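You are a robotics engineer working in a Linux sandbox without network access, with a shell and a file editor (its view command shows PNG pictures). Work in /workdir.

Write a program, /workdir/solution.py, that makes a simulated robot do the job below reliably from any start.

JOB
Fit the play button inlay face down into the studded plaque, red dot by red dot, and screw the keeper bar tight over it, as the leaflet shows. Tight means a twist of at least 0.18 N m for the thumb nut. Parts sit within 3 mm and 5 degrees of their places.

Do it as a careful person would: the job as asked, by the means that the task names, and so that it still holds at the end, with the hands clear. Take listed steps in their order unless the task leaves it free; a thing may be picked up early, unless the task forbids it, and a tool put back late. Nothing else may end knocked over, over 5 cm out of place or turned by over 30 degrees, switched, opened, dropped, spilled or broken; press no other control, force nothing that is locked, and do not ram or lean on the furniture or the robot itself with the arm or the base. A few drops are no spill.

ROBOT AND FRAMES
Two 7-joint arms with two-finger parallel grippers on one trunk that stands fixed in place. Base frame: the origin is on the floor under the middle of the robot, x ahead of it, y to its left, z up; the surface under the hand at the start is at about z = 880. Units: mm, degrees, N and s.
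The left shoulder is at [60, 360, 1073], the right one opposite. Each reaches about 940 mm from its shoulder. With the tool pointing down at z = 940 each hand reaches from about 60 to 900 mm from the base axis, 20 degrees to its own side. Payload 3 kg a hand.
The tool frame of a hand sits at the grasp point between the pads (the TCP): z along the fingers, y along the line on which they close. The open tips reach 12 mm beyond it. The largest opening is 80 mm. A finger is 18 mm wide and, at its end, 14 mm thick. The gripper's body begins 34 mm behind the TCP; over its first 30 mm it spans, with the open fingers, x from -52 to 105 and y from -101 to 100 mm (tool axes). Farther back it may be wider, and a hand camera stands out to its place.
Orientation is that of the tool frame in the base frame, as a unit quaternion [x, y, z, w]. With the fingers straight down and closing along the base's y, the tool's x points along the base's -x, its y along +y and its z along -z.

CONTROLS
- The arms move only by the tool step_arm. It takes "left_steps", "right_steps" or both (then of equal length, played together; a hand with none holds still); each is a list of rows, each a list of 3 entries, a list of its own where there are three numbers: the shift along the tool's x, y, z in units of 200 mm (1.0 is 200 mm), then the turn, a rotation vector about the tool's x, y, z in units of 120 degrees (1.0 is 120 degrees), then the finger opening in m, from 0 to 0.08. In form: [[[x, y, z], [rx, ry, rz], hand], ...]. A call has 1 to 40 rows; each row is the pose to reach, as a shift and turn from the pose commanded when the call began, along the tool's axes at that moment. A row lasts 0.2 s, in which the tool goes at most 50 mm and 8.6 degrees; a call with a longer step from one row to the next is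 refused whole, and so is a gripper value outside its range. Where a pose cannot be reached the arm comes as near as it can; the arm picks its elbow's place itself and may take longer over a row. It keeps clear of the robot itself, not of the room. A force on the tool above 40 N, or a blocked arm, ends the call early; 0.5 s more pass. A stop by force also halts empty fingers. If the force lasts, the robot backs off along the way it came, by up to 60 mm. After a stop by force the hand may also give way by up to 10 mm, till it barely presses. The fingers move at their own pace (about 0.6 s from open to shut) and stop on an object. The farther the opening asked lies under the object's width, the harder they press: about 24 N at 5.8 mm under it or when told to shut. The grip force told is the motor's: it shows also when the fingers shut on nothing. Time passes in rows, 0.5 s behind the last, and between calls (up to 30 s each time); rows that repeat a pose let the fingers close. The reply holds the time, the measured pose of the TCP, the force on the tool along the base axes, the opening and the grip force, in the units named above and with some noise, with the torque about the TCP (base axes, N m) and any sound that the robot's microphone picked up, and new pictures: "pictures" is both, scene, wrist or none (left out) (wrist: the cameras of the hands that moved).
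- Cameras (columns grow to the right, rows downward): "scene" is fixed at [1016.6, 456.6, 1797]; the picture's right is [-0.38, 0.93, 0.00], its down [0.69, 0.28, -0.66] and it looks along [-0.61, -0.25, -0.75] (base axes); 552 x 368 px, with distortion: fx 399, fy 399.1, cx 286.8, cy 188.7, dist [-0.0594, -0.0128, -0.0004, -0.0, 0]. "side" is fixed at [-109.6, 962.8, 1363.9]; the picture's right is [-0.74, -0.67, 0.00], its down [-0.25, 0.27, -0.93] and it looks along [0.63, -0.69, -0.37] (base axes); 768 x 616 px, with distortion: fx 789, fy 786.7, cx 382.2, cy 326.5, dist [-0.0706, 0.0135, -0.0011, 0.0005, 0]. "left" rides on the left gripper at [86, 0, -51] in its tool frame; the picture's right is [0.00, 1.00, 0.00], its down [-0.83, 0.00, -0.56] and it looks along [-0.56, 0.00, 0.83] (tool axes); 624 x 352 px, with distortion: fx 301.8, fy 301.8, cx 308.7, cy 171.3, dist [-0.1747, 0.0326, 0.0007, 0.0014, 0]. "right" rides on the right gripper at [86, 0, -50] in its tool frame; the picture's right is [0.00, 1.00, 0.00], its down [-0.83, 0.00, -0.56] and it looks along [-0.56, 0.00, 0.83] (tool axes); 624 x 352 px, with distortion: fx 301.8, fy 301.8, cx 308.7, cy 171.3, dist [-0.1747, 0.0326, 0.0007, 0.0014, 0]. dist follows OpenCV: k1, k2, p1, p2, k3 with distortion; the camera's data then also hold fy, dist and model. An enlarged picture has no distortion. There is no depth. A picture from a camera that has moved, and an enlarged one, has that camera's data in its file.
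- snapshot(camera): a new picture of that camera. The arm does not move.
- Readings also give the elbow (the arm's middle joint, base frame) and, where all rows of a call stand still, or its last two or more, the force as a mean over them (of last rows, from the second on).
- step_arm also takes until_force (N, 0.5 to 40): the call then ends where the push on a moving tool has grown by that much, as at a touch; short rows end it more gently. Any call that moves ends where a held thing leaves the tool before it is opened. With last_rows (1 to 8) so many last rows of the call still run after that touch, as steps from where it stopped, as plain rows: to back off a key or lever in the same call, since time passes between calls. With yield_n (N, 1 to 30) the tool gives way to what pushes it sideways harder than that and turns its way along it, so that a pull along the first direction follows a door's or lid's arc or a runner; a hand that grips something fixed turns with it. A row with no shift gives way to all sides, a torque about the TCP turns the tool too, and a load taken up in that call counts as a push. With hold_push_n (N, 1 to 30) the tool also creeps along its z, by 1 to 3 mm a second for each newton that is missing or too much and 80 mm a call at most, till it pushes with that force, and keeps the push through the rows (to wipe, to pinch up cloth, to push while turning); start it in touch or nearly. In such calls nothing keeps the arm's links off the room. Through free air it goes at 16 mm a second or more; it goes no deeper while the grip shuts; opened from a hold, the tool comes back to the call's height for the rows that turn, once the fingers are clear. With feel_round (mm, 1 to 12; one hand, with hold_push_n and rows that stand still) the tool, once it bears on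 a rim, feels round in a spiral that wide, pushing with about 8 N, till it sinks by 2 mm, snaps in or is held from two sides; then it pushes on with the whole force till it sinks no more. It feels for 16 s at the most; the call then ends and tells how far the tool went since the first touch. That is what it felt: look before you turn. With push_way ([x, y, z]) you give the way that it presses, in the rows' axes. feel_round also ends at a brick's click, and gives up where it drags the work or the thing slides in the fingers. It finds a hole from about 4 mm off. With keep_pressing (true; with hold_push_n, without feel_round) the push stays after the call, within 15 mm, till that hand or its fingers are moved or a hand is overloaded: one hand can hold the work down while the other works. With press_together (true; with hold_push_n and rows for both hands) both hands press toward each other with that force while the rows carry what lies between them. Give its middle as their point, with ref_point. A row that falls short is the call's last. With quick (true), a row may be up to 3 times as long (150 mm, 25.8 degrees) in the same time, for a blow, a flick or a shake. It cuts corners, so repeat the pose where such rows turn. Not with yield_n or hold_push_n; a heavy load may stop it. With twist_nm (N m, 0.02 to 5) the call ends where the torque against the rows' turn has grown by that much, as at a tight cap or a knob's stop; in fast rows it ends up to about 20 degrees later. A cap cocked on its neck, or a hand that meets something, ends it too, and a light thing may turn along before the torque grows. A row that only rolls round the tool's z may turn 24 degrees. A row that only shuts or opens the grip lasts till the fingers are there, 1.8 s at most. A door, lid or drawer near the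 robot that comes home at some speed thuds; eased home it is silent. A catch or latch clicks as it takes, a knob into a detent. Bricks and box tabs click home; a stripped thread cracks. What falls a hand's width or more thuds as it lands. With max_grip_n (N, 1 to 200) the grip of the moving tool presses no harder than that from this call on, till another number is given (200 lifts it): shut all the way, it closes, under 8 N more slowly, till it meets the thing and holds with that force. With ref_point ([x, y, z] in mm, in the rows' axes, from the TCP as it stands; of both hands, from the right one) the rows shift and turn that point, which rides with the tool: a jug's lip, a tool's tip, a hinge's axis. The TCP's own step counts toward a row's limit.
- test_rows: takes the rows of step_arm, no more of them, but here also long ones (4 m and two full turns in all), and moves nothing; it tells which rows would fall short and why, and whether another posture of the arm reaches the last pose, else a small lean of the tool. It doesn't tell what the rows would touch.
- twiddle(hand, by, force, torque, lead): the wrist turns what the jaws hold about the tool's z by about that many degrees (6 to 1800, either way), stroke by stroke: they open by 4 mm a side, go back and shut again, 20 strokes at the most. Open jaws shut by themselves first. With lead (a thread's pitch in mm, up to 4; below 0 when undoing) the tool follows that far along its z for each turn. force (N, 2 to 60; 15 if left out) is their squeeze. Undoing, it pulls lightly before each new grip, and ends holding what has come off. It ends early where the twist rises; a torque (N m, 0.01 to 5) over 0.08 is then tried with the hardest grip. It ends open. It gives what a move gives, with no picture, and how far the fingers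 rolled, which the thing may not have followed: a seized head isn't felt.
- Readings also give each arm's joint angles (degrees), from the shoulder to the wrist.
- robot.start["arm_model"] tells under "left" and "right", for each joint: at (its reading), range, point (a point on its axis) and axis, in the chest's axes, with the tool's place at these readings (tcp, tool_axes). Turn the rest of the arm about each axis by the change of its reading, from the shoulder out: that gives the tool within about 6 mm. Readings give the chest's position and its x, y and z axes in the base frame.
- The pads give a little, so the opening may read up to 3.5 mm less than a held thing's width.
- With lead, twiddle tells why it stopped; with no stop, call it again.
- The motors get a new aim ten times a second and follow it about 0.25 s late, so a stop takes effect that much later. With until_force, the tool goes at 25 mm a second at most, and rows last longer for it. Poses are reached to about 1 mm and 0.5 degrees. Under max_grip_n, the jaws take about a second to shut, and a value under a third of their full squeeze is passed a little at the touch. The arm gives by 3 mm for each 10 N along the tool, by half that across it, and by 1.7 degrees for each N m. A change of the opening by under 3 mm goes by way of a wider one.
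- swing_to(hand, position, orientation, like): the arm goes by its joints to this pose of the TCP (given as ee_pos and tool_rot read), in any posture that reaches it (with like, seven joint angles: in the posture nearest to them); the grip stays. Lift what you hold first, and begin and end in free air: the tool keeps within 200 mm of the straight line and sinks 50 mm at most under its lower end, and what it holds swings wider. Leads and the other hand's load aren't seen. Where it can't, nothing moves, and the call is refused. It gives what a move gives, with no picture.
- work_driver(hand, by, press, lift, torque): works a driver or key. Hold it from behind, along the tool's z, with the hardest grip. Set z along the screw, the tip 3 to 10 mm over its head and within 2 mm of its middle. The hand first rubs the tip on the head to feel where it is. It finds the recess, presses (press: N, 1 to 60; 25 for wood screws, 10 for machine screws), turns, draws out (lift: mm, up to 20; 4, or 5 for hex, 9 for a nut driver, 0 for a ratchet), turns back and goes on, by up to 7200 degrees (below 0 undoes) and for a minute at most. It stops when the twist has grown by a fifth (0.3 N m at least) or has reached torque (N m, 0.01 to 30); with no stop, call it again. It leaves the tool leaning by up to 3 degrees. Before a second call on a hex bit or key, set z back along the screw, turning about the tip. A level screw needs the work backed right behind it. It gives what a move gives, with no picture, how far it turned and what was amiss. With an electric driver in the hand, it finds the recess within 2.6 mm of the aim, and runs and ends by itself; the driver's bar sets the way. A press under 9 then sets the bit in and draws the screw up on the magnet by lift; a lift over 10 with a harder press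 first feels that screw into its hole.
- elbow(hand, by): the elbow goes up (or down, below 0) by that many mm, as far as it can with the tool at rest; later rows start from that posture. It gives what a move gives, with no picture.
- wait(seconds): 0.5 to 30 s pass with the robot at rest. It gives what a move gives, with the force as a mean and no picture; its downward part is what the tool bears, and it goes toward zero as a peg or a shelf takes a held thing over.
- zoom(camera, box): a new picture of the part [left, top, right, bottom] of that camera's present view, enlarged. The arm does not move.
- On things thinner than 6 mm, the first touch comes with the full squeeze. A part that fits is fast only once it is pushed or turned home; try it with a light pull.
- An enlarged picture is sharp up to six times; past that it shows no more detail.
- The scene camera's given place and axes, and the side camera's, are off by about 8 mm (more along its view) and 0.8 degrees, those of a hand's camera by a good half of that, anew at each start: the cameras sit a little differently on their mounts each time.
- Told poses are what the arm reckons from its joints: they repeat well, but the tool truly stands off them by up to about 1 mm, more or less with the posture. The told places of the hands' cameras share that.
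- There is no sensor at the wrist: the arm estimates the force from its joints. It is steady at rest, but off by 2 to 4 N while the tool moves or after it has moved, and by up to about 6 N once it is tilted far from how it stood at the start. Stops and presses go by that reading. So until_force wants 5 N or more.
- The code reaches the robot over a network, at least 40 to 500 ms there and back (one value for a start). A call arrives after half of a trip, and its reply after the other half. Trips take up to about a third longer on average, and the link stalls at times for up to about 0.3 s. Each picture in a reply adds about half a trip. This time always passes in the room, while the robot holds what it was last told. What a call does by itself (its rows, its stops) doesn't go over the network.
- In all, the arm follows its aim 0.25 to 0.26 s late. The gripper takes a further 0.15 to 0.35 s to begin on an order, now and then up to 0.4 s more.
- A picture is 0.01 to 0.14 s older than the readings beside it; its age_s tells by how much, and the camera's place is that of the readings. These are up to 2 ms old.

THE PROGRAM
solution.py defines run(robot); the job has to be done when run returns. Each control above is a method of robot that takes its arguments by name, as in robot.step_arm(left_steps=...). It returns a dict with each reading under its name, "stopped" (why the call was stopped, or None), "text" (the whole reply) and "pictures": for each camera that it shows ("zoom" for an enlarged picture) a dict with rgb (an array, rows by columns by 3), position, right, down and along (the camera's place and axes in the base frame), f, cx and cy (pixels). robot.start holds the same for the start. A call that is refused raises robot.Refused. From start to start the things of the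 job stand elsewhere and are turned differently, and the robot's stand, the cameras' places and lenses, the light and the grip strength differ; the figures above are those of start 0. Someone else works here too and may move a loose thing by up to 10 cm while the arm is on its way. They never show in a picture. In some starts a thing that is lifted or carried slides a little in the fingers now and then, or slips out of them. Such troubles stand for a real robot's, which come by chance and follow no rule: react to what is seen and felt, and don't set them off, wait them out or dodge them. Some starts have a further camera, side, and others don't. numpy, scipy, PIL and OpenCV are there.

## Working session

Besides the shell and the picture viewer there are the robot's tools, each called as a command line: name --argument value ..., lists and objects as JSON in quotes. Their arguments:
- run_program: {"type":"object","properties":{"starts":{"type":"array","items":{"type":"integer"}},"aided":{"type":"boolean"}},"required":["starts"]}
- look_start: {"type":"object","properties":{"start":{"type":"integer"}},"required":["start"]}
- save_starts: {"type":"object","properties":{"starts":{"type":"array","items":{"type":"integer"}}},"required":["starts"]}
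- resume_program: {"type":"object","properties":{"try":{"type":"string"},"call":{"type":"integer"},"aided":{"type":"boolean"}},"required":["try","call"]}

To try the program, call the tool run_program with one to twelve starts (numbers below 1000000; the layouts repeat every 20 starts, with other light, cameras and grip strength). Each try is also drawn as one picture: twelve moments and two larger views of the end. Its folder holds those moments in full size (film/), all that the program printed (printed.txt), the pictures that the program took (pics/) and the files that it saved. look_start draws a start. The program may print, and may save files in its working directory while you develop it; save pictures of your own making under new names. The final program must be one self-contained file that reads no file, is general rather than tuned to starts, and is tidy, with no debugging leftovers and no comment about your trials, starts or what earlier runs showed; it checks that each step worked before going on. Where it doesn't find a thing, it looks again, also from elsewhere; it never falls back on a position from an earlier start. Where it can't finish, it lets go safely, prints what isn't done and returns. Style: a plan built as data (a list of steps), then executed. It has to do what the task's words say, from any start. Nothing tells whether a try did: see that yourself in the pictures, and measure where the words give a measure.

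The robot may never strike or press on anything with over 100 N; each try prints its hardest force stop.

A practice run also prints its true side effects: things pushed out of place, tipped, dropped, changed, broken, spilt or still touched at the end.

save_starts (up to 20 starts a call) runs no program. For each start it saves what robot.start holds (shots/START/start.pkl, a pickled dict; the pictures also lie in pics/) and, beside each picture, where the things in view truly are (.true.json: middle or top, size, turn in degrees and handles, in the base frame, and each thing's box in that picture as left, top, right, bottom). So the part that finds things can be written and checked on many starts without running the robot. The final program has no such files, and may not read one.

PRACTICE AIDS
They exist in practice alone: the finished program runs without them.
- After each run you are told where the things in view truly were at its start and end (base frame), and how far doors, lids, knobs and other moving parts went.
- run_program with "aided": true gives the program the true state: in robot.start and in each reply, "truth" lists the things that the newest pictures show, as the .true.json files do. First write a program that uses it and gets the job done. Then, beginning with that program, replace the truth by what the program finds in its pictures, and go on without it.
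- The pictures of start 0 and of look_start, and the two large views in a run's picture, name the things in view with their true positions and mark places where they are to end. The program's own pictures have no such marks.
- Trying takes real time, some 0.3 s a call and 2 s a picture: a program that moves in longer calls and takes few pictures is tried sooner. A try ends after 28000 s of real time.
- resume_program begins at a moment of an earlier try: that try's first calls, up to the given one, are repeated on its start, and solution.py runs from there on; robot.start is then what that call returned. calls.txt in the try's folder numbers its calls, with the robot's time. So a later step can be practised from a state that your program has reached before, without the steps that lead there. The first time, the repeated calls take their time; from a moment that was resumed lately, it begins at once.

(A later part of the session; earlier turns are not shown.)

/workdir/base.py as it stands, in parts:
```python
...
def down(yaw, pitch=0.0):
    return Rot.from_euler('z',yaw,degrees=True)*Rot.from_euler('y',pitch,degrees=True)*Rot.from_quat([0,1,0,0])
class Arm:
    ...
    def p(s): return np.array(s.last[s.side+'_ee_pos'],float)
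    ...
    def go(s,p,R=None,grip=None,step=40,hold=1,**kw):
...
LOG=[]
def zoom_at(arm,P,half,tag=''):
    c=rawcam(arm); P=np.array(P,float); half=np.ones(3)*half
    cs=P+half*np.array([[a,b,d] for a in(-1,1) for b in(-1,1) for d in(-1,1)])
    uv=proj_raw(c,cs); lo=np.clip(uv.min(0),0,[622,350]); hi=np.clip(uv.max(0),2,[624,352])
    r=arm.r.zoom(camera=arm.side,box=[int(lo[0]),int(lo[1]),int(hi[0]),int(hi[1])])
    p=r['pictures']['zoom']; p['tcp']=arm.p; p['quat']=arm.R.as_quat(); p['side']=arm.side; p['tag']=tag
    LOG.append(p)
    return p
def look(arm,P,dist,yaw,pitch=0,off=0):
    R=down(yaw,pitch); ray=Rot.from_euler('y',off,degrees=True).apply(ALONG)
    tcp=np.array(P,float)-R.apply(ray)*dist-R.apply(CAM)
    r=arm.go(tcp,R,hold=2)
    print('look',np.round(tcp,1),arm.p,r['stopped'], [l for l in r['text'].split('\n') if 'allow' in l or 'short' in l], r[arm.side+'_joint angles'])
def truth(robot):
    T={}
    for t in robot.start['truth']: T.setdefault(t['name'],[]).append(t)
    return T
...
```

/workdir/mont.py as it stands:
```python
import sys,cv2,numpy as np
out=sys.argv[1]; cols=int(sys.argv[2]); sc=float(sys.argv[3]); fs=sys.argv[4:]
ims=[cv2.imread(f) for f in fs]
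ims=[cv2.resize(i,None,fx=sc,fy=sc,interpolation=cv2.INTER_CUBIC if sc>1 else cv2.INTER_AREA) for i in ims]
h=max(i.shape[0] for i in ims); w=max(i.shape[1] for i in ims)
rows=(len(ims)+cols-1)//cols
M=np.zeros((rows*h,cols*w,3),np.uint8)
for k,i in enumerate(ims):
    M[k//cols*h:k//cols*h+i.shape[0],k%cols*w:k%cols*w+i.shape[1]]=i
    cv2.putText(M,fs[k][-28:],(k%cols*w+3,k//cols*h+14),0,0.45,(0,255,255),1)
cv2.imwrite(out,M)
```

```bash
cd /workdir; cut -c1-420 runs/005_start0/printed.txt
```

```text
over t 3.2 [553.8, 195.1, 967.4] F [-0.6, -0.4, -0.7] T [0.01, -0.05, 0.04] op 71.8 0.0 stop None []
fine t 4.4 [555.3, 194.3, 917.2] F [-0.3, 0.3, -0.7] T [0.18, 0.08, 0.21] op 71.8 0.0 stop None []
fine t 5.4 [553.9, 194.8, 917.4] F [0.4, -0.3, -1.4] T [0.28, -0.04, 0.14] op 71.8 0.1 stop None []
shut t 7.4 [554.1, 194.4, 917.5] F [0.0, 0.1, -0.5] T [0.21, -0.02, 0.19] op 53.6 23.6 stop None []
lift t 8.6 [554.0, 194.7, 978.2] F [-0.3, -1.4, -2.1] T [0.34, -0.02, 0.13] op 53.6 24.1 stop None []
carry t 10.5 [579.1, 19.2, 974.0] F [0.7, 0.0, -0.5] T [0.16, 0.09, -0.09] op 53.6 24.3 stop None []
fine t 11.7 [579.5, 20.2, 934.0] F [-0.9, -0.9, -1.3] T [0.22, -0.13, -0.11] op 53.6 24.1 stop None []
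fine t 12.7 [579.9, 19.3, 933.6] F [-0.4, -0.3, -1.4] T [0.13, 0.1, 0.08] op 53.6 23.5 stop None []
down t 15.7 [579.3, 19.7, 919.3] F [-0.2, -0.8, -0.2] T [0.19, 0.04, 0.06] op 53.6 24.0 stop stopped in row 11 (left hand): the force on the tool changed by as much as was asked; the commanded pose now lies on the row's line, as far along as the tool got ["stopped in row 11 (left hand): the force on the tool changed by as much as was asked; the commanded pose now lies on the row's line, as far along as the tool got"]
open t 17.9 [579.4, 19.6, 919.3] F [-0.4, -1.0, -0.3] T [0.17, -0.03, 0.1] op 57.4 0.2 stop None []
up t 19.9 [579.3, 20.3, 999.4] F [0.9, -1.3, -0.2] T [0.23, -0.02, -0.03] op 59.3 0.0 stop None []
[([579.0, 20.0, 910.0], -90.0, 0, [904.0, 916.0])]
park t 23.3 [447.2, 329.6, 1278.9] F [-0.2, 0.0, -1.0] T [0.28, -0.13, 0.05] op 80.2 0.0 stop None []
over t 25.7 [567.2, -95.6, 959.2] F [0.7, -0.9, 0.6] T [-0.05, -0.05, 0.1] op 36.5 0.1 stop None []
fine t 26.9 [567.3, -96.4, 908.6] F [0.2, -1.3, 0.5] T [0.21, -0.01, 0.09] op 36.1 0.0 stop None []
fine t 27.9 [567.7, -97.2, 908.4] F [0.3, -0.3, 0.8] T [0.2, 0.02, 0.06] op 36.5 0.0 stop None []
shut t 29.3 [567.7, -97.2, 908.5] F [0.5, -0.5, 1.2] T [0.2, 0.12, 0.13] op 19.4 24.2 stop None []
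lift t 30.5 [566.7, -96.3, 968.7] F [0.7, 0.2, 0.0] T [0.1, -0.04, 0.2] op 19.4 24.6 stop None []
carry t 33.8 [580.0, 19.2, 974.8] F [-0.4, -1.3, 0.0] T [0.28, -0.12, 0.08] op 19.4 23.7 stop None []
fine t 34.8 [579.2, 20.1, 956.7] F [0.5, -1.0, 1.5] T [-0.05, 0.1, 0.17] op 19.4 24.0 stop None []
fine t 35.8 [579.7, 19.1, 959.3] F [0.6, -0.9, -0.1] T [-0.04, 0.03, 0.19] op 19.4 23.8 stop None []
down t 40.4 [579.8, 20.0, 929.6] F [0.3, -0.5, 2.0] T [0.17, 0.05, 0.12] op 19.4 24.0 stop stopped in row 18 (right hand): the force on the tool changed by as much as was asked; the commanded pose now lies on the row's line, as far along as the tool got ["stopped in row 18 (right hand): the force on the tool changed by as much as was asked; the commanded pose now lies on the row's line, as far along as the tool got"]
open t 42.0 [579.8, 20.0, 929.6] F [0.1, -0.5, 1.5] T [0.16, 0.01, 0.15] op 35.3 0.1 stop None []
up t 43.2 [579.4, 20.0, 1009.9] F [-0.3, -0.5, -0.8] T [0.07, -0.19, -0.08] op 35.3 0.2 stop None []
[([580.0, 20.0, 920.0], -90.0, 0, [916.0, 925.0])]
over t 46.5 [555.6, -237.0, 979.7] F [0.8, 0.1, 0.7] T [0.22, 0.27, 0.15] op 45.2 0.0 stop None []
fine t 47.7 [553.6, -236.2, 910.3] F [0.3, -2.0, 1.4] T [0.3, -0.09, 0.15] op 45.2 0.0 stop None []
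fine t 48.7 [555.1, -236.9, 910.4] F [0.1, -1.0, 0.6] T [0.25, -0.11, 0.18] op 45.2 0.0 stop None []
shut t 50.1 [555.2, -236.8, 910.5] F [-0.5, -1.3, 0.9] T [0.32, -0.13, 0.09] op 25.1 23.6 stop None []
lift t 51.4 [553.2, -236.1, 980.9] F [-0.2, -1.5, 0.3] T [0.21, -0.02, 0.0] op 25.1 23.7 stop None []
carry t 53.5 [578.8, -37.1, 980.3] F [0.1, -0.9, -0.8] T [0.1, 0.02, 0.15] op 25.1 24.2 stop None []
fine t 54.5 [579.3, -38.0, 961.0] F [0.5, -0.1, -0.1] T [-0.09, 0.11, 0.18] op 25.1 24.0 stop None []
fine t 55.5 [579.9, -36.7, 961.3] F [0.5, -1.0, -0.4] T [-0.09, 0.07, 0.19] op 25.1 23.8 stop None []
down t 59.7 [579.3, -37.7, 946.2] F [0.1, -1.3, 1.8] T [0.2, -0.06, 0.11] op 25.1 24.1 stop None []
twiddle t 88.6 [579.3, -37.7, 945.6] F [0.6, 0.1, -0.2] T [-0.04, 0.0, -0.02] op 40.3 0.1 stop None ['fingers rolled: 360.0', 'strokes: 3']
[0.0, 1.0, 0.001, -0.001] [18.4, 19.6, 14.2, 112.4, -6.1, 48.9, 35.9]
[([579.0, -38.0, 936.0], 50.0, 0, [930.0, 943.0]), ([462.0, -227.0, 901.0], -152.0, 0, [895.0, 908.0])]
twiddle t 152.0 [579.3, -38.0, 942.2] F [0.5, -0.2, 0.7] T [0.24, 0.04, 0.02] op 40.7 0.0 stop None ['fingers rolled: 970.0', 'strokes: 6']
[0.578, 0.816, 0.001, -0.002] [31.2, 19.2, 0.6, 112.7, 0.1, 48.0, 102.3]
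[([579.0, -38.0, 934.0], 160.0, 0, [927.0, 940.0]), ([462.0, -227.0, 901.0], -152.0, 0, [895.0, 908.0])]
twiddle t 214.6 [579.6, -38.0, 940.4] F [0.4, -0.1, 0.9] T [0.18, 0.21, 0.09] op 40.3 0.0 stop None ['fingers rolled: 900.0', 'strokes: 6']
[0.581, 0.814, 0.004, 0.002] [32.2, 19.2, -0.4, 113.1, 0.2, 47.1, 102.7]
[([580.0, -38.0, 931.0], -22.0, 0, [925.0, 938.0]), ([462.0, -227.0, 901.0], -152.0, 0, [895.0, 908.0])]
twiddle t 263.2 [579.2, -37.1, 938.8] F [1.7, -1.0, 0.5] T [0.16, 0.18, -0.09] op 39.1 0.1 stop the twist at the wrist rose to the torque asked for ['fingers rolled: 389.0', 'strokes: 5', 'stopped: the twist at the wrist rose to the torque asked for']
[-0.615, 0.789, -0.002, 0.004] [13.2, 20.6, 19.7, 112.9, -9.5, 47.5, -37.8]
[([580.0, -37.0, 931.0], 148.0, 0, [924.0, 937.0]), ([462.0, -227.0, 901.0], -152.0, 0, [895.0, 908.0])]
up t 264.6 [578.9, -36.7, 999.1] F [1.1, -1.4, 0.2] T [0.23, 0.17, -0.17] op 45.2 0.1 stop None []
over t 267.4 [461.2, -228.1, 980.3] F [1.1, 0.3, 0.2] T [-0.06, 0.06, 0.22] op 45.2 0.0 stop None []
fine t 268.6 [461.6, -227.4, 910.7] F [0.6, -0.3, 1.3] T [0.17, 0.33, 0.02] op 45.2 0.0 stop None []
fine t 269.6 [461.6, -227.2, 909.9] F [0.7, -0.4, 1.1] T [0.17, 0.16, 0.03] op 45.2 0.1 stop None []
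shut t 271.0 [461.6, -227.2, 909.8] F [0.7, 0.1, 0.8] T [0.12, 0.17, -0.02] op 24.7 23.8 stop None []
lift t 272.2 [460.9, -227.8, 980.8] F [1.2, -1.0, 0.5] T [0.18, 0.08, 0.01] op 24.7 23.7 stop None []
carry t 274.9 [580.5, 76.8, 979.9] F [0.5, -1.6, 0.4] T [0.18, 0.11, -0.01] op 24.7 24.0 stop None []
fine t 275.9 [579.1, 76.5, 961.5] F [0.9, -1.0, 0.8] T [0.2, -0.01, 0.02] op 24.7 23.6 stop None []
fine t 277.0 [579.6, 77.0, 961.2] F [0.7, -0.6, 0.9] T [0.1, -0.07, 0.1] op 24.7 23.9 stop None []
down t 281.1 [579.4, 76.9, 945.6] F [1.2, -0.1, 0.3] T [0.25, -0.04, 0.06] op 24.7 23.8 stop None []
twiddle t 309.2 [579.6, 76.2, 945.3] F [1.2, -0.7, 1.4] T [0.16, 0.13, 0.04] op 39.5 0.1 stop None ['fingers rolled: 360.0', 'strokes: 3']
[-0.002, 1.0, 0.0, 0.003] [27.5, 30.6, 14.7, 95.5, -9.4, 54.8, 45.5]
[([579.0, -38.0, 931.0], 148.0, 0, [924.0, 937.0]), ([579.0, 76.0, 936.0], -144.0, 0, [930.0, 943.0])]
twiddle t 379.8 [580.4, 76.7, 942.4] F [0.8, 0.1, 1.0] T [0.19, 0.25, 0.01] op 38.4 0.0 stop None ['fingers rolled: 960.0', 'strokes: 6']
[0.498, 0.867, -0.002, 0.005] [41.0, 30.3, -1.1, 95.1, -0.1, 54.6, 99.9]
[([579.0, -38.0, 931.0], 147.0, 0, [924.0, 937.0]), ([581.0, 76.0, 935.0], 122.0, 0, [928.0, 942.0])]
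twiddle t 446.1 [580.6, 76.6, 941.9] F [1.0, 0.0, 1.5] T [0.07, 0.31, 0.07] op 38.4 0.1 stop the twist at the wrist rose to the torque asked for ['fingers rolled: 580.0', 'strokes: 6', 'stopped: the twist at the wrist rose to the torque asked for']
[-0.349, 0.937, -0.002, -0.004] [27.7, 31.4, 14.5, 94.4, -9.1, 55.9, 4.6]
[([580.0, -38.0, 931.0], 147.0, 0, [924.0, 937.0]), ([581.0, 76.0, 935.0], 41.0, 0, [928.0, 941.0])]
up t 447.4 [580.4, 76.6, 1001.9] F [0.0, -0.4, 1.5] T [0.23, -0.01, 0.27] op 45.2 0.2 stop None []
```

```bash
cd /workdir; python3 - <<'E'
import json,glob,numpy as np
D={}
for s in range(20):
    seen={}
    for f in glob.glob(f'shots/{s}/pics/*.true.json'):
        for t in json.load(open(f))['things']: seen[(t['name'],tuple(t['centre']))]=t
    b=[t for k,t in seen.items() if k[0]=='button kit board'][0]['centre']
    for k,t in seen.items():
        if k[0] in('thumb nut','keeper bar'): continue
        D.setdefault(k[0],set()).add((t['centre'][0]-b[0],t['centre'][1]-b[1],t['centre'][2],tuple(t.get('size',())),t.get('yaw')))
for k,v in D.items(): print(k,sorted(v)[:6],len(v))
E
cat > solution.py <<'E'
import sys; sys.path.insert(0,'/workdir')
from base import *
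import time
def run(robot):
    t0=time.time(); print('wall',t0)
    T=truth(robot)
    L=Arm(robot,'left'); R=Arm(robot,'right')
    pl=np.array(T['studded plaque'][0]['centre'])
    L.go([500,330,1280],down(0))
    for n in T['thumb nut']+T['keeper bar']:
        c=np.array(n['centre']); bar=n['name']=='keeper bar'
        if n['tilt']==0 and c[2]>895: continue
        for yaw,pitch in((0,10),(90,0),(-60,0)):
            look(R,c,220 if bar else 180,yaw,pitch,12); p=zoom_at(R,c,[75,75,10] if bar else [25,25,10],n['name']); p['true']=n
    pickle.dump(LOG,open('log.pkl','wb'))
    print('wall',time.time())
E
```

```text
play button inlay [(0.0, 175.0, 908.0, (84.0, 54.0, 12.0), -90.0)] 1
paint pyramid [(71.0, -450.0, 903.0, (60.0, 63.0, 47.0), -91.0), (88.0, -555.0, 903.0, (60.0, 63.0, 47.0), -79.0), (192.0, -440.0, 903.0, (60.0, 63.0, 47.0), -52.0), (193.0, -440.0, 903.0, (60.0, 63.0, 47.0), -52.0), (212.0, -554.0, 903.0, (60.0, 63.0, 47.0), -82.0)] 5
painted plaque [(134.0, -493.0, 936.0, (146.0, 178.0, 19.0), -90.0)] 1
studded plaque [(0.0, 0.0, 918.0, (146.0, 178.0, 46.0), -90.0)] 1
button kit board [(0.0, 0.0, 892.0, (520.0, 220.0, 25.0), -90.0)] 1
mixing cup [(170.0, 95.0, 908.0, (56.0, 55.0, 55.0), -90.0)] 1
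glue gun switch [(338.0, 145.0, 1001.0, (), None)] 1
resin mould [(185.0, 255.0, 888.0, (100.0, 75.0, 16.0), -90.0)] 1
cork mat [(245.0, -95.0, 882.0, (230.0, 220.0, 5.0), -89.0), (245.0, -95.0, 882.0, (230.0, 220.0, 5.0), -88.0)] 2
lid [(345.0, 265.0, 1008.0, (30.0, 30.0, 16.0), -80.0)] 1
hot glue gun [(319.0, 145.0, 949.0, (205.0, 68.0, 138.0), 180.0)] 1
glue gun trigger [(324.0, 145.0, 935.0, (), None)] 1
play button leaflet [(-20.0, 511.0, 1013.0, (420.0, 193.0, 265.0), -90.0), (-14.0, 532.0, 1013.0, (420.0, 193.0, 265.0), -92.0), (-8.0, 540.0, 1013.0, (420.0, 193.0, 265.0), -89.0), (-6.0, 538.0, 1013.0, (420.0, 193.0, 265.0), -88.0), (3.0, 522.0, 1013.0, (420.0, 193.0, 265.0), -88.0), (4.0, 537.0, 1013.0, (420.0, 193.0, 265.0), -91.0)] 7
resin bottle [(345.0, 265.0, 946.0, (52.0, 52.0, 133.0), -80.0)] 1
silver tile [(435.0, -165.0, 887.0, (90.0, 65.0, 6.0), -92.0)] 1
```

run_program --starts '[1,9,11,4]' --aided true

```text
start 1: the program ran to its end; ended at 24 s after 13 calls; force stops 0; side effects: none; picture: runs/006_start1/film.png
truly, at the start (base frame, mm): play button inlay middle [505.0, 195.0, 908.0], turned -90.0 degrees; keeper bar middle [379.0, -141.0, 890.0], turned 89.0 degrees; thumb nut middle [625.0, -231.0, 890.0], turned 174.0 degrees; thumb nut middle [498.0, -167.0, 901.0], turned -173.0 degrees; painted plaque middle [639.0, -473.0, 936.0], turned -90.0 degrees; paint pyramid middle [576.0, -430.0, 903.0], turned -91.0 degrees; paint pyramid middle [698.0, -420.0, 903.0], turned -52.0 degrees; paint pyramid middle [593.0, -535.0, 903.0], turned -79.0 degrees; mixing cup middle [675.0, 115.0, 908.0], turned -90.0 degrees; glue gun switch middle [843.0, 165.0, 1001.0], slid to 0.0 (shut 0.0, open 8.0); paint pyramid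 middle [717.0, -534.0, 903.0], turned -82.0 degrees; studded plaque middle [505.0, 20.0, 918.0], turned -90.0 degrees; hot glue gun middle [824.0, 165.0, 949.0], turned 180.0 degrees; lid middle [850.0, 285.0, 1008.0], turned -80.0 degrees; button kit board middle [505.0, 20.0, 892.0], turned -90.0 degrees; glue gun trigger middle [829.0, 165.0, 935.0], slid to -0.0 (shut 0.0, open 10.0)
truly, at the end (base frame, mm): play button inlay middle [505.0, 195.0, 908.0], turned -90.0 degrees; keeper bar middle [379.0, -141.0, 890.0], turned 89.0 degrees; thumb nut middle [625.0, -231.0, 890.0], turned 174.0 degrees; thumb nut middle [498.0, -167.0, 901.0], turned -173.0 degrees; studded plaque middle [505.0, 20.0, 918.0], turned -90.0 degrees; button kit board middle [505.0, 20.0, 892.0], turned -90.0 degrees; paint pyramid middle [576.0, -430.0, 903.0], turned -91.0 degrees; play button leaflet middle [525.0, 575.0, 1013.0], turned -87.0 degrees; cork mat middle [750.0, -75.0, 882.0], turned -88.0 degrees; mixing cup middle [675.0, 115.0, 908.0], turned -90.0 degrees; painted plaque middle [639.0, -473.0, 936.0], turned -90.0 degrees; paint pyramid middle [698.0, -420.0, 903.0], turned -52.0 degrees; resin mould middle [690.0, 275.0, 888.0], turned -90.0 degrees; lid middle [850.0, 285.0, 1008.0], turned -80.0 degrees
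truly, parts that move: glue gun switch slides from 0 (shut) to 8 (open) mm: 0 at the start, 0 to 0 on the way, 0 at the end; glue gun trigger slides from 0 (shut) to 10 (open) mm: -0 at the start, -0 to -0 on the way, -0 at the end
wall 1798051274.9190428
look [ 662.9 -231.  1001.2] [ 663.1 -231.1 1001.5] None ["right joints allow a turn about the tool's z of: [110.0, -230.0]"] [5.5, 21.1, 6.8, 98.7, -0.4, 70.0, 12.5]
look [ 625.  -213.  1006.1] [ 624.8 -213.2 1006.1] None ["right joints allow a turn about the tool's z of: [190.0, -140.0]"] [-1.7, 10.4, 16.9, 115.6, -3.8, 54.7, -72.9]
look [ 634.  -246.6 1006.1] [ 634.1 -246.6 1006.3] None ["right joints allow a turn about the tool's z of: [50.0, -280.0]"] [7.6, 10.1, 3.6, 115.5, -0.6, 54.4, 71.6]
look [ 408.4 -141.  1040.3] [ 407.9 -141.4 1039.5] None ["right joints allow a turn about the tool's z of: [100.0, -240.0]"] [18.1, -17.0, 11.5, 140.0, 8.8, 65.7, 24.4]
look [ 379.  -138.1 1043.2] [ 379.3 -137.8 1043.2] None ["right joints allow a turn about the tool's z of: [220.0, -200.0]"] [32.1, -26.1, 2.6, 149.5, 1.5, 56.6, -56.2]
look [ 380.4 -143.5 1043.2] [ 380.3 -144.  1043.7] None ["right joints allow a turn about the tool's z of: [70.0, -350.0]"] [4.8, -29.9, 28.0, 149.3, 16.0, 58.8, 81.1]
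wall 1798051315.1197171

start 9: the program ran to its end; ended at 16 s after 7 calls; force stops 0; side effects: none; picture: runs/006_start9/film.png
truly, at the start (base frame, mm): play button inlay middle [505.0, 245.0, 908.0], turned -90.0 degrees; keeper bar middle [505.0, -65.0, 899.0], turned 0.0 degrees; thumb nut middle [496.0, -200.0, 892.0], turned 22.0 degrees; thumb nut middle [428.0, 185.0, 901.0], turned -60.0 degrees; studded plaque middle [505.0, 70.0, 918.0], turned -90.0 degrees; button kit board middle [505.0, 70.0, 892.0], turned -90.0 degrees; mixing cup middle [675.0, 165.0, 908.0], turned -90.0 degrees; cork mat middle [750.0, -25.0, 882.0], turned -89.0 degrees; resin mould middle [690.0, 325.0, 888.0], turned -90.0 degrees; paint pyramid middle [698.0, -370.0, 903.0], turned -52.0 degrees; painted plaque middle [639.0, -423.0, 936.0], turned -90.0 degrees; paint pyramid middle [576.0, -380.0, 903.0], turned -91.0 degrees; play button leaflet middle [497.0, 610.0, 1013.0], turned -89.0 degrees; glue gun switch middle [843.0, 215.0, 1001.0], slid to 0.0 (shut 0.0, open 8.0); lid middle [850.0, 335.0, 1008.0], turned -80.0 degrees; silver tile middle [940.0, -95.0, 887.0], turned -92.0 degrees
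truly, at the end (base frame, mm): play button inlay middle [505.0, 245.0, 908.0], turned -90.0 degrees; keeper bar middle [505.0, -65.0, 899.0], turned 0.0 degrees; thumb nut middle [496.0, -200.0, 892.0], turned 22.0 degrees; thumb nut middle [428.0, 185.0, 901.0], turned -60.0 degrees; paint pyramid middle [576.0, -380.0, 903.0], turned -91.0 degrees; painted plaque middle [639.0, -423.0, 936.0], turned -90.0 degrees; paint pyramid middle [698.0, -370.0, 903.0], turned -52.0 degrees; paint pyramid middle [593.0, -485.0, 903.0], turned -79.0 degrees; studded plaque middle [505.0, 70.0, 918.0], turned -90.0 degrees; button kit board middle [505.0, 70.0, 892.0], turned -90.0 degrees; cork mat middle [750.0, -25.0, 882.0], turned -89.0 degrees; paint pyramid middle [717.0, -484.0, 903.0], turned -82.0 degrees; play button leaflet middle [497.0, 610.0, 1013.0], turned -89.0 degrees; mixing cup middle [675.0, 165.0, 908.0], turned -90.0 degrees; resin mould middle [690.0, 325.0, 888.0], turned -90.0 degrees; lid middle [850.0, 335.0, 1008.0], turned -80.0 degrees
truly, parts that move: glue gun switch slides from 0 (shut) to 8 (open) mm: 0 at the start, 0 to 0 on the way, 0 at the end
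wall 1798051277.3493385
look [ 533.9 -200.  1003.2] [ 533.6 -199.8 1003. ] None ["right joints allow a turn about the tool's z of: [100.0, -220.0]"] [12.7, 1.5, 4.9, 125.5, 3.4, 62.5, 15.8]
look [ 496.  -182.  1008.1] [ 496.1 -181.9 1008.5] None ["right joints allow a turn about the tool's z of: [190.0, -140.0]"] [17.0, -8.3, 5.2, 138.0, 0.5, 50.7, -68.3]
look [ 505.  -215.6 1008.1] [ 505.3 -215.5 1008.1] None ["right joints allow a turn about the tool's z of: [40.0, -290.0]"] [4.2, -9.2, 13.5, 138.9, 3.2, 50.1, 75.8]
wall 1798051301.86106

start 11: the program ran to its end; ended at 38 s after 19 calls; force stops 0; side effects: none; picture: runs/006_start11/film.png
truly, at the start (base frame, mm): play button inlay middle [505.0, 145.0, 908.0], turned -90.0 degrees; keeper bar middle [384.0, -206.0, 891.0], turned -89.0 degrees; thumb nut middle [486.0, -307.0, 886.0], turned -126.0 degrees; thumb nut middle [556.0, -320.0, 886.0], turned 108.0 degrees; mixing cup middle [675.0, 65.0, 908.0], turned -90.0 degrees; studded plaque middle [505.0, -30.0, 918.0], turned -90.0 degrees; button kit board middle [505.0, -30.0, 892.0], turned -90.0 degrees; glue gun switch middle [843.0, 115.0, 1001.0], slid to 0.0 (shut 0.0, open 8.0); hot glue gun middle [824.0, 115.0, 949.0], turned 180.0 degrees; glue gun trigger middle [829.0, 115.0, 935.0], slid to -0.0 (shut 0.0, open 10.0); cork mat middle [750.0, -125.0, 882.0], turned -88.0 degrees; paint pyramid middle [576.0, -480.0, 903.0], turned -91.0 degrees; painted plaque middle [639.0, -523.0, 936.0], turned -90.0 degrees; resin mould middle [690.0, 225.0, 888.0], turned -90.0 degrees; lid middle [850.0, 235.0, 1008.0], turned -80.0 degrees; paint pyramid middle [593.0, -585.0, 903.0], turned -79.0 degrees
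truly, at the end (base frame, mm): play button inlay middle [505.0, 145.0, 908.0], turned -90.0 degrees; keeper bar middle [384.0, -206.0, 891.0], turned -89.0 degrees; thumb nut middle [486.0, -307.0, 886.0], turned -126.0 degrees; thumb nut middle [556.0, -320.0, 886.0], turned 108.0 degrees; studded plaque middle [505.0, -30.0, 918.0], turned -90.0 degrees; button kit board middle [505.0, -30.0, 892.0], turned -90.0 degrees; play button leaflet middle [502.0, 470.0, 1013.0], turned -86.0 degrees; paint pyramid middle [576.0, -480.0, 903.0], turned -91.0 degrees; cork mat middle [750.0, -125.0, 882.0], turned -88.0 degrees; painted plaque middle [639.0, -523.0, 936.0], turned -90.0 degrees; mixing cup middle [675.0, 65.0, 908.0], turned -90.0 degrees; paint pyramid middle [698.0, -470.0, 903.0], turned -52.0 degrees; lid middle [685.0, 535.0, 936.0], turned -90.0 degrees; paint pyramid middle [593.0, -585.0, 903.0], turned -79.0 degrees
truly, parts that move: glue gun switch slides from 0 (shut) to 8 (open) mm: 0 at the start, 0 to 0 on the way, 0 at the end; glue gun trigger slides from 0 (shut) to 10 (open) mm: -0 at the start, -0 to -0 on the way, -0 at the end
wall 1798051276.2063193
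look [ 523.9 -307.   997.2] [ 524.1 -306.9  997.4] None ["right joints allow a turn about the tool's z of: [110.0, -210.0]"] [0.2, -3.2, 5.9, 132.1, 1.6, 60.9, 5.3]
look [ 486.  -289.  1002.1] [ 485.7 -288.5 1002. ] None ["right joints allow a turn about the tool's z of: [240.0, -130.0]"] [8.4, -14.5, 1.0, 145.6, 0.6, 49.1, -81.0]
look [ 495.  -322.6 1002.1] [ 495.  -323.1 1002.4] None ["right joints allow a turn about the tool's z of: [60.0, -280.0]"] [-10.4, -14.3, 15.2, 144.8, 4.8, 49.0, 61.2]
look [ 593.9 -320.   997.2] [ 594.2 -320.3  997.3] None ["right joints allow a turn about the tool's z of: [110.0, -210.0]"] [-8.4, 8.0, 12.8, 118.1, -1.2, 64.0, 5.0]
look [ 556.  -302.  1002.1] [ 555.7 -301.7 1002.2] None ["right joints allow a turn about the tool's z of: [200.0, -120.0]"] [-8.0, -3.3, 14.6, 133.2, 1.0, 50.2, -83.9]
look [ 565.  -335.6 1002.1] [ 565.  -335.3 1002.1] None ["right joints allow a turn about the tool's z of: [50.0, -270.0]"] [-12.0, -2.4, 14.8, 132.2, 0.8, 50.0, 62.2]
look [ 413.4 -206.  1041.3] [ 413.7 -206.4 1041. ] None ["right joints allow a turn about the tool's z of: [150.0, -230.0]"] [0.3, -22.2, 20.4, 143.3, 11.6, 67.8, 13.2]
look [ 384.  -203.1 1044.2] [ 383.8 -203.  1043.9] None ["right joints allow a turn about the tool's z of: [230.0, -200.0]"] [19.0, -32.3, 6.7, 154.1, 4.1, 58.0, -67.6]
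look [ 385.4 -208.5 1044.2] [ 386.  -208.5 1044.7] None ["right joints allow a turn about the tool's z of: [80.0, -350.0]"] [-12.2, -39.0, 35.3, 152.9, 24.2, 62.8, 65.1]
wall 1798051339.5691345

start 4: the program ran to its end; ended at 13 s after 7 calls; force stops 0; side effects: none; picture: runs/006_start4/film.png
truly, at the start (base frame, mm): play button inlay middle [555.0, 195.0, 908.0], turned -90.0 degrees; keeper bar middle [639.0, -191.0, 899.0], turned -117.0 degrees; thumb nut middle [435.0, -130.0, 890.0], turned -30.0 degrees; thumb nut middle [625.0, 125.0, 901.0], turned 58.0 degrees; studded plaque middle [555.0, 20.0, 918.0], turned -90.0 degrees; button kit board middle [555.0, 20.0, 892.0], turned -90.0 degrees; paint pyramid middle [626.0, -430.0, 903.0], turned -91.0 degrees; mixing cup middle [725.0, 115.0, 908.0], turned -90.0 degrees; painted plaque middle [689.0, -473.0, 936.0], turned -90.0 degrees; cork mat middle [800.0, -75.0, 882.0], turned -89.0 degrees; resin mould middle [740.0, 275.0, 888.0], turned -90.0 degrees; paint pyramid middle [747.0, -420.0, 903.0], turned -52.0 degrees; glue gun switch middle [893.0, 165.0, 1001.0], slid to 0.0 (shut 0.0, open 8.0); play button leaflet middle [541.0, 552.0, 1013.0], turned -92.0 degrees
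truly, at the end (base frame, mm): play button inlay middle [555.0, 195.0, 908.0], turned -90.0 degrees; keeper bar middle [639.0, -191.0, 899.0], turned -117.0 degrees; thumb nut middle [435.0, -130.0, 890.0], turned -30.0 degrees; thumb nut middle [625.0, 125.0, 901.0], turned 58.0 degrees; studded plaque middle [555.0, 20.0, 918.0], turned -90.0 degrees; button kit board middle [555.0, 20.0, 892.0], turned -90.0 degrees; paint pyramid middle [626.0, -430.0, 903.0], turned -91.0 degrees; cork mat middle [800.0, -75.0, 882.0], turned -89.0 degrees; play button leaflet middle [541.0, 552.0, 1013.0], turned -92.0 degrees; mixing cup middle [725.0, 115.0, 908.0], turned -90.0 degrees; painted plaque middle [689.0, -473.0, 936.0], turned -90.0 degrees; paint pyramid middle [747.0, -420.0, 903.0], turned -52.0 degrees; paint pyramid middle [643.0, -535.0, 903.0], turned -79.0 degrees
truly, parts that move: glue gun switch slides from 0 (shut) to 8 (open) mm: 0 at the start, 0 to 0 on the way, 0 at the end
wall 1798051278.1895452
look [ 472.9 -130.  1001.2] [ 472.5 -129.7 1001.2] None ["right joints allow a turn about the tool's z of: [90.0, -230.0]"] [16.8, -3.3, 10.9, 131.6, 5.7, 60.4, 24.5]
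look [ 435.  -112.  1006.1] [ 435.6 -112.4 1006.8] None ["right joints allow a turn about the tool's z of: [180.0, -150.0]"] [24.3, -11.9, 9.0, 142.0, 2.7, 50.0, -58.8]
look [ 444.  -145.6 1006.1] [ 443.8 -145.8 1006. ] None ["right joints allow a turn about the tool's z of: [70.0, -300.0]"] [6.1, -14.8, 22.9, 144.0, 7.4, 49.9, 83.4]
wall 1798051300.8234859
```

```bash
cd /workdir; grep wall runs/00[6-9]*/printed.txt; ls runs
```

```text
runs/006_start1/printed.txt:wall 1798051274.9190428
runs/006_start1/printed.txt:wall 1798051315.1197171
runs/006_start11/printed.txt:wall 1798051276.2063193
runs/006_start11/printed.txt:wall 1798051339.5691345
runs/006_start4/printed.txt:wall 1798051278.1895452
runs/006_start4/printed.txt:wall 1798051300.8234859
runs/006_start9/printed.txt:wall 1798051277.3493385
runs/006_start9/printed.txt:wall 1798051301.86106
002_start0
003_start0
004_start0
005_start0
006_start1
006_start11
006_start4
006_start9
```

```bash
cd /workdir; python3 mont.py v/a.png 3 0.9 runs/006_start1/pics/*zoom.png runs/006_start9/pics/*zoom.png $(ls runs/006_start11/pics/*zoom.png | tail -6)
```

```text
(no output)
```

View /workdir/v/a.png

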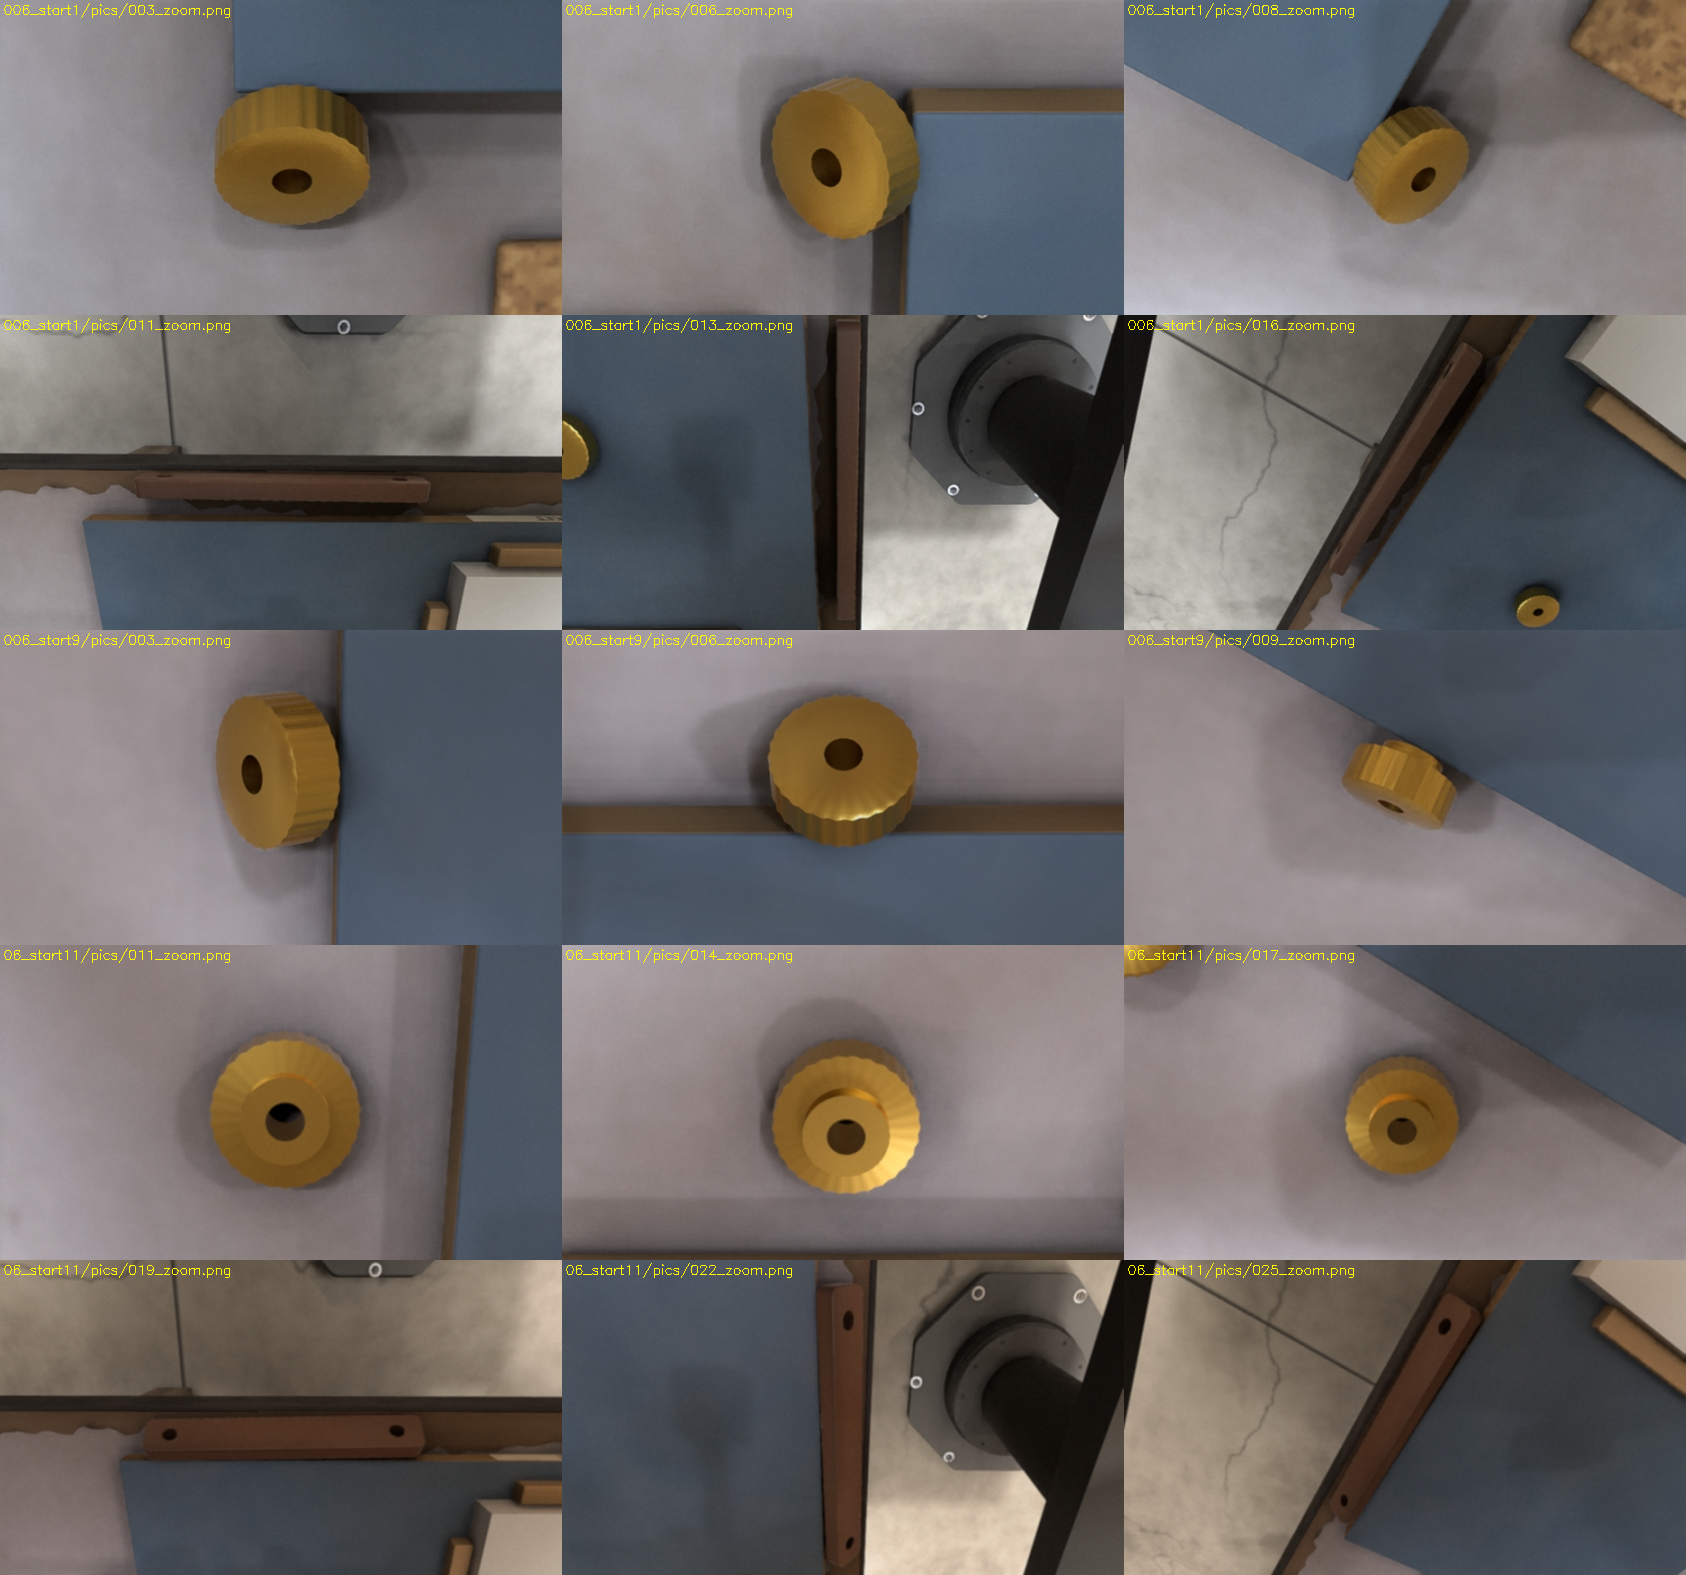

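```bash
cd /workdir; ls runs/005_start0/pics/*.png | xargs -n1 basename | tr '\n' ' '; python3 mont.py v/a.png 3 0.9 $(ls runs/005_start0/pics/*.png | sed -n '5,16p')
```

```text
000_left.png 000_right.png 000_scene.png 000_side.png 007_zoom.png 012_zoom.png 015_zoom.png 018_left.png 027_right.png 032_right.png 033_zoom.png 036_zoom.png 039_right.png 046_zoom.png 051_zoom.png 054_zoom.png 057_right.png 060_right.png 063_right.png 066_right.png 073_zoom.png 077_zoom.png 080_zoom.png 083_right.png 086_right.png 089_right.png 
```

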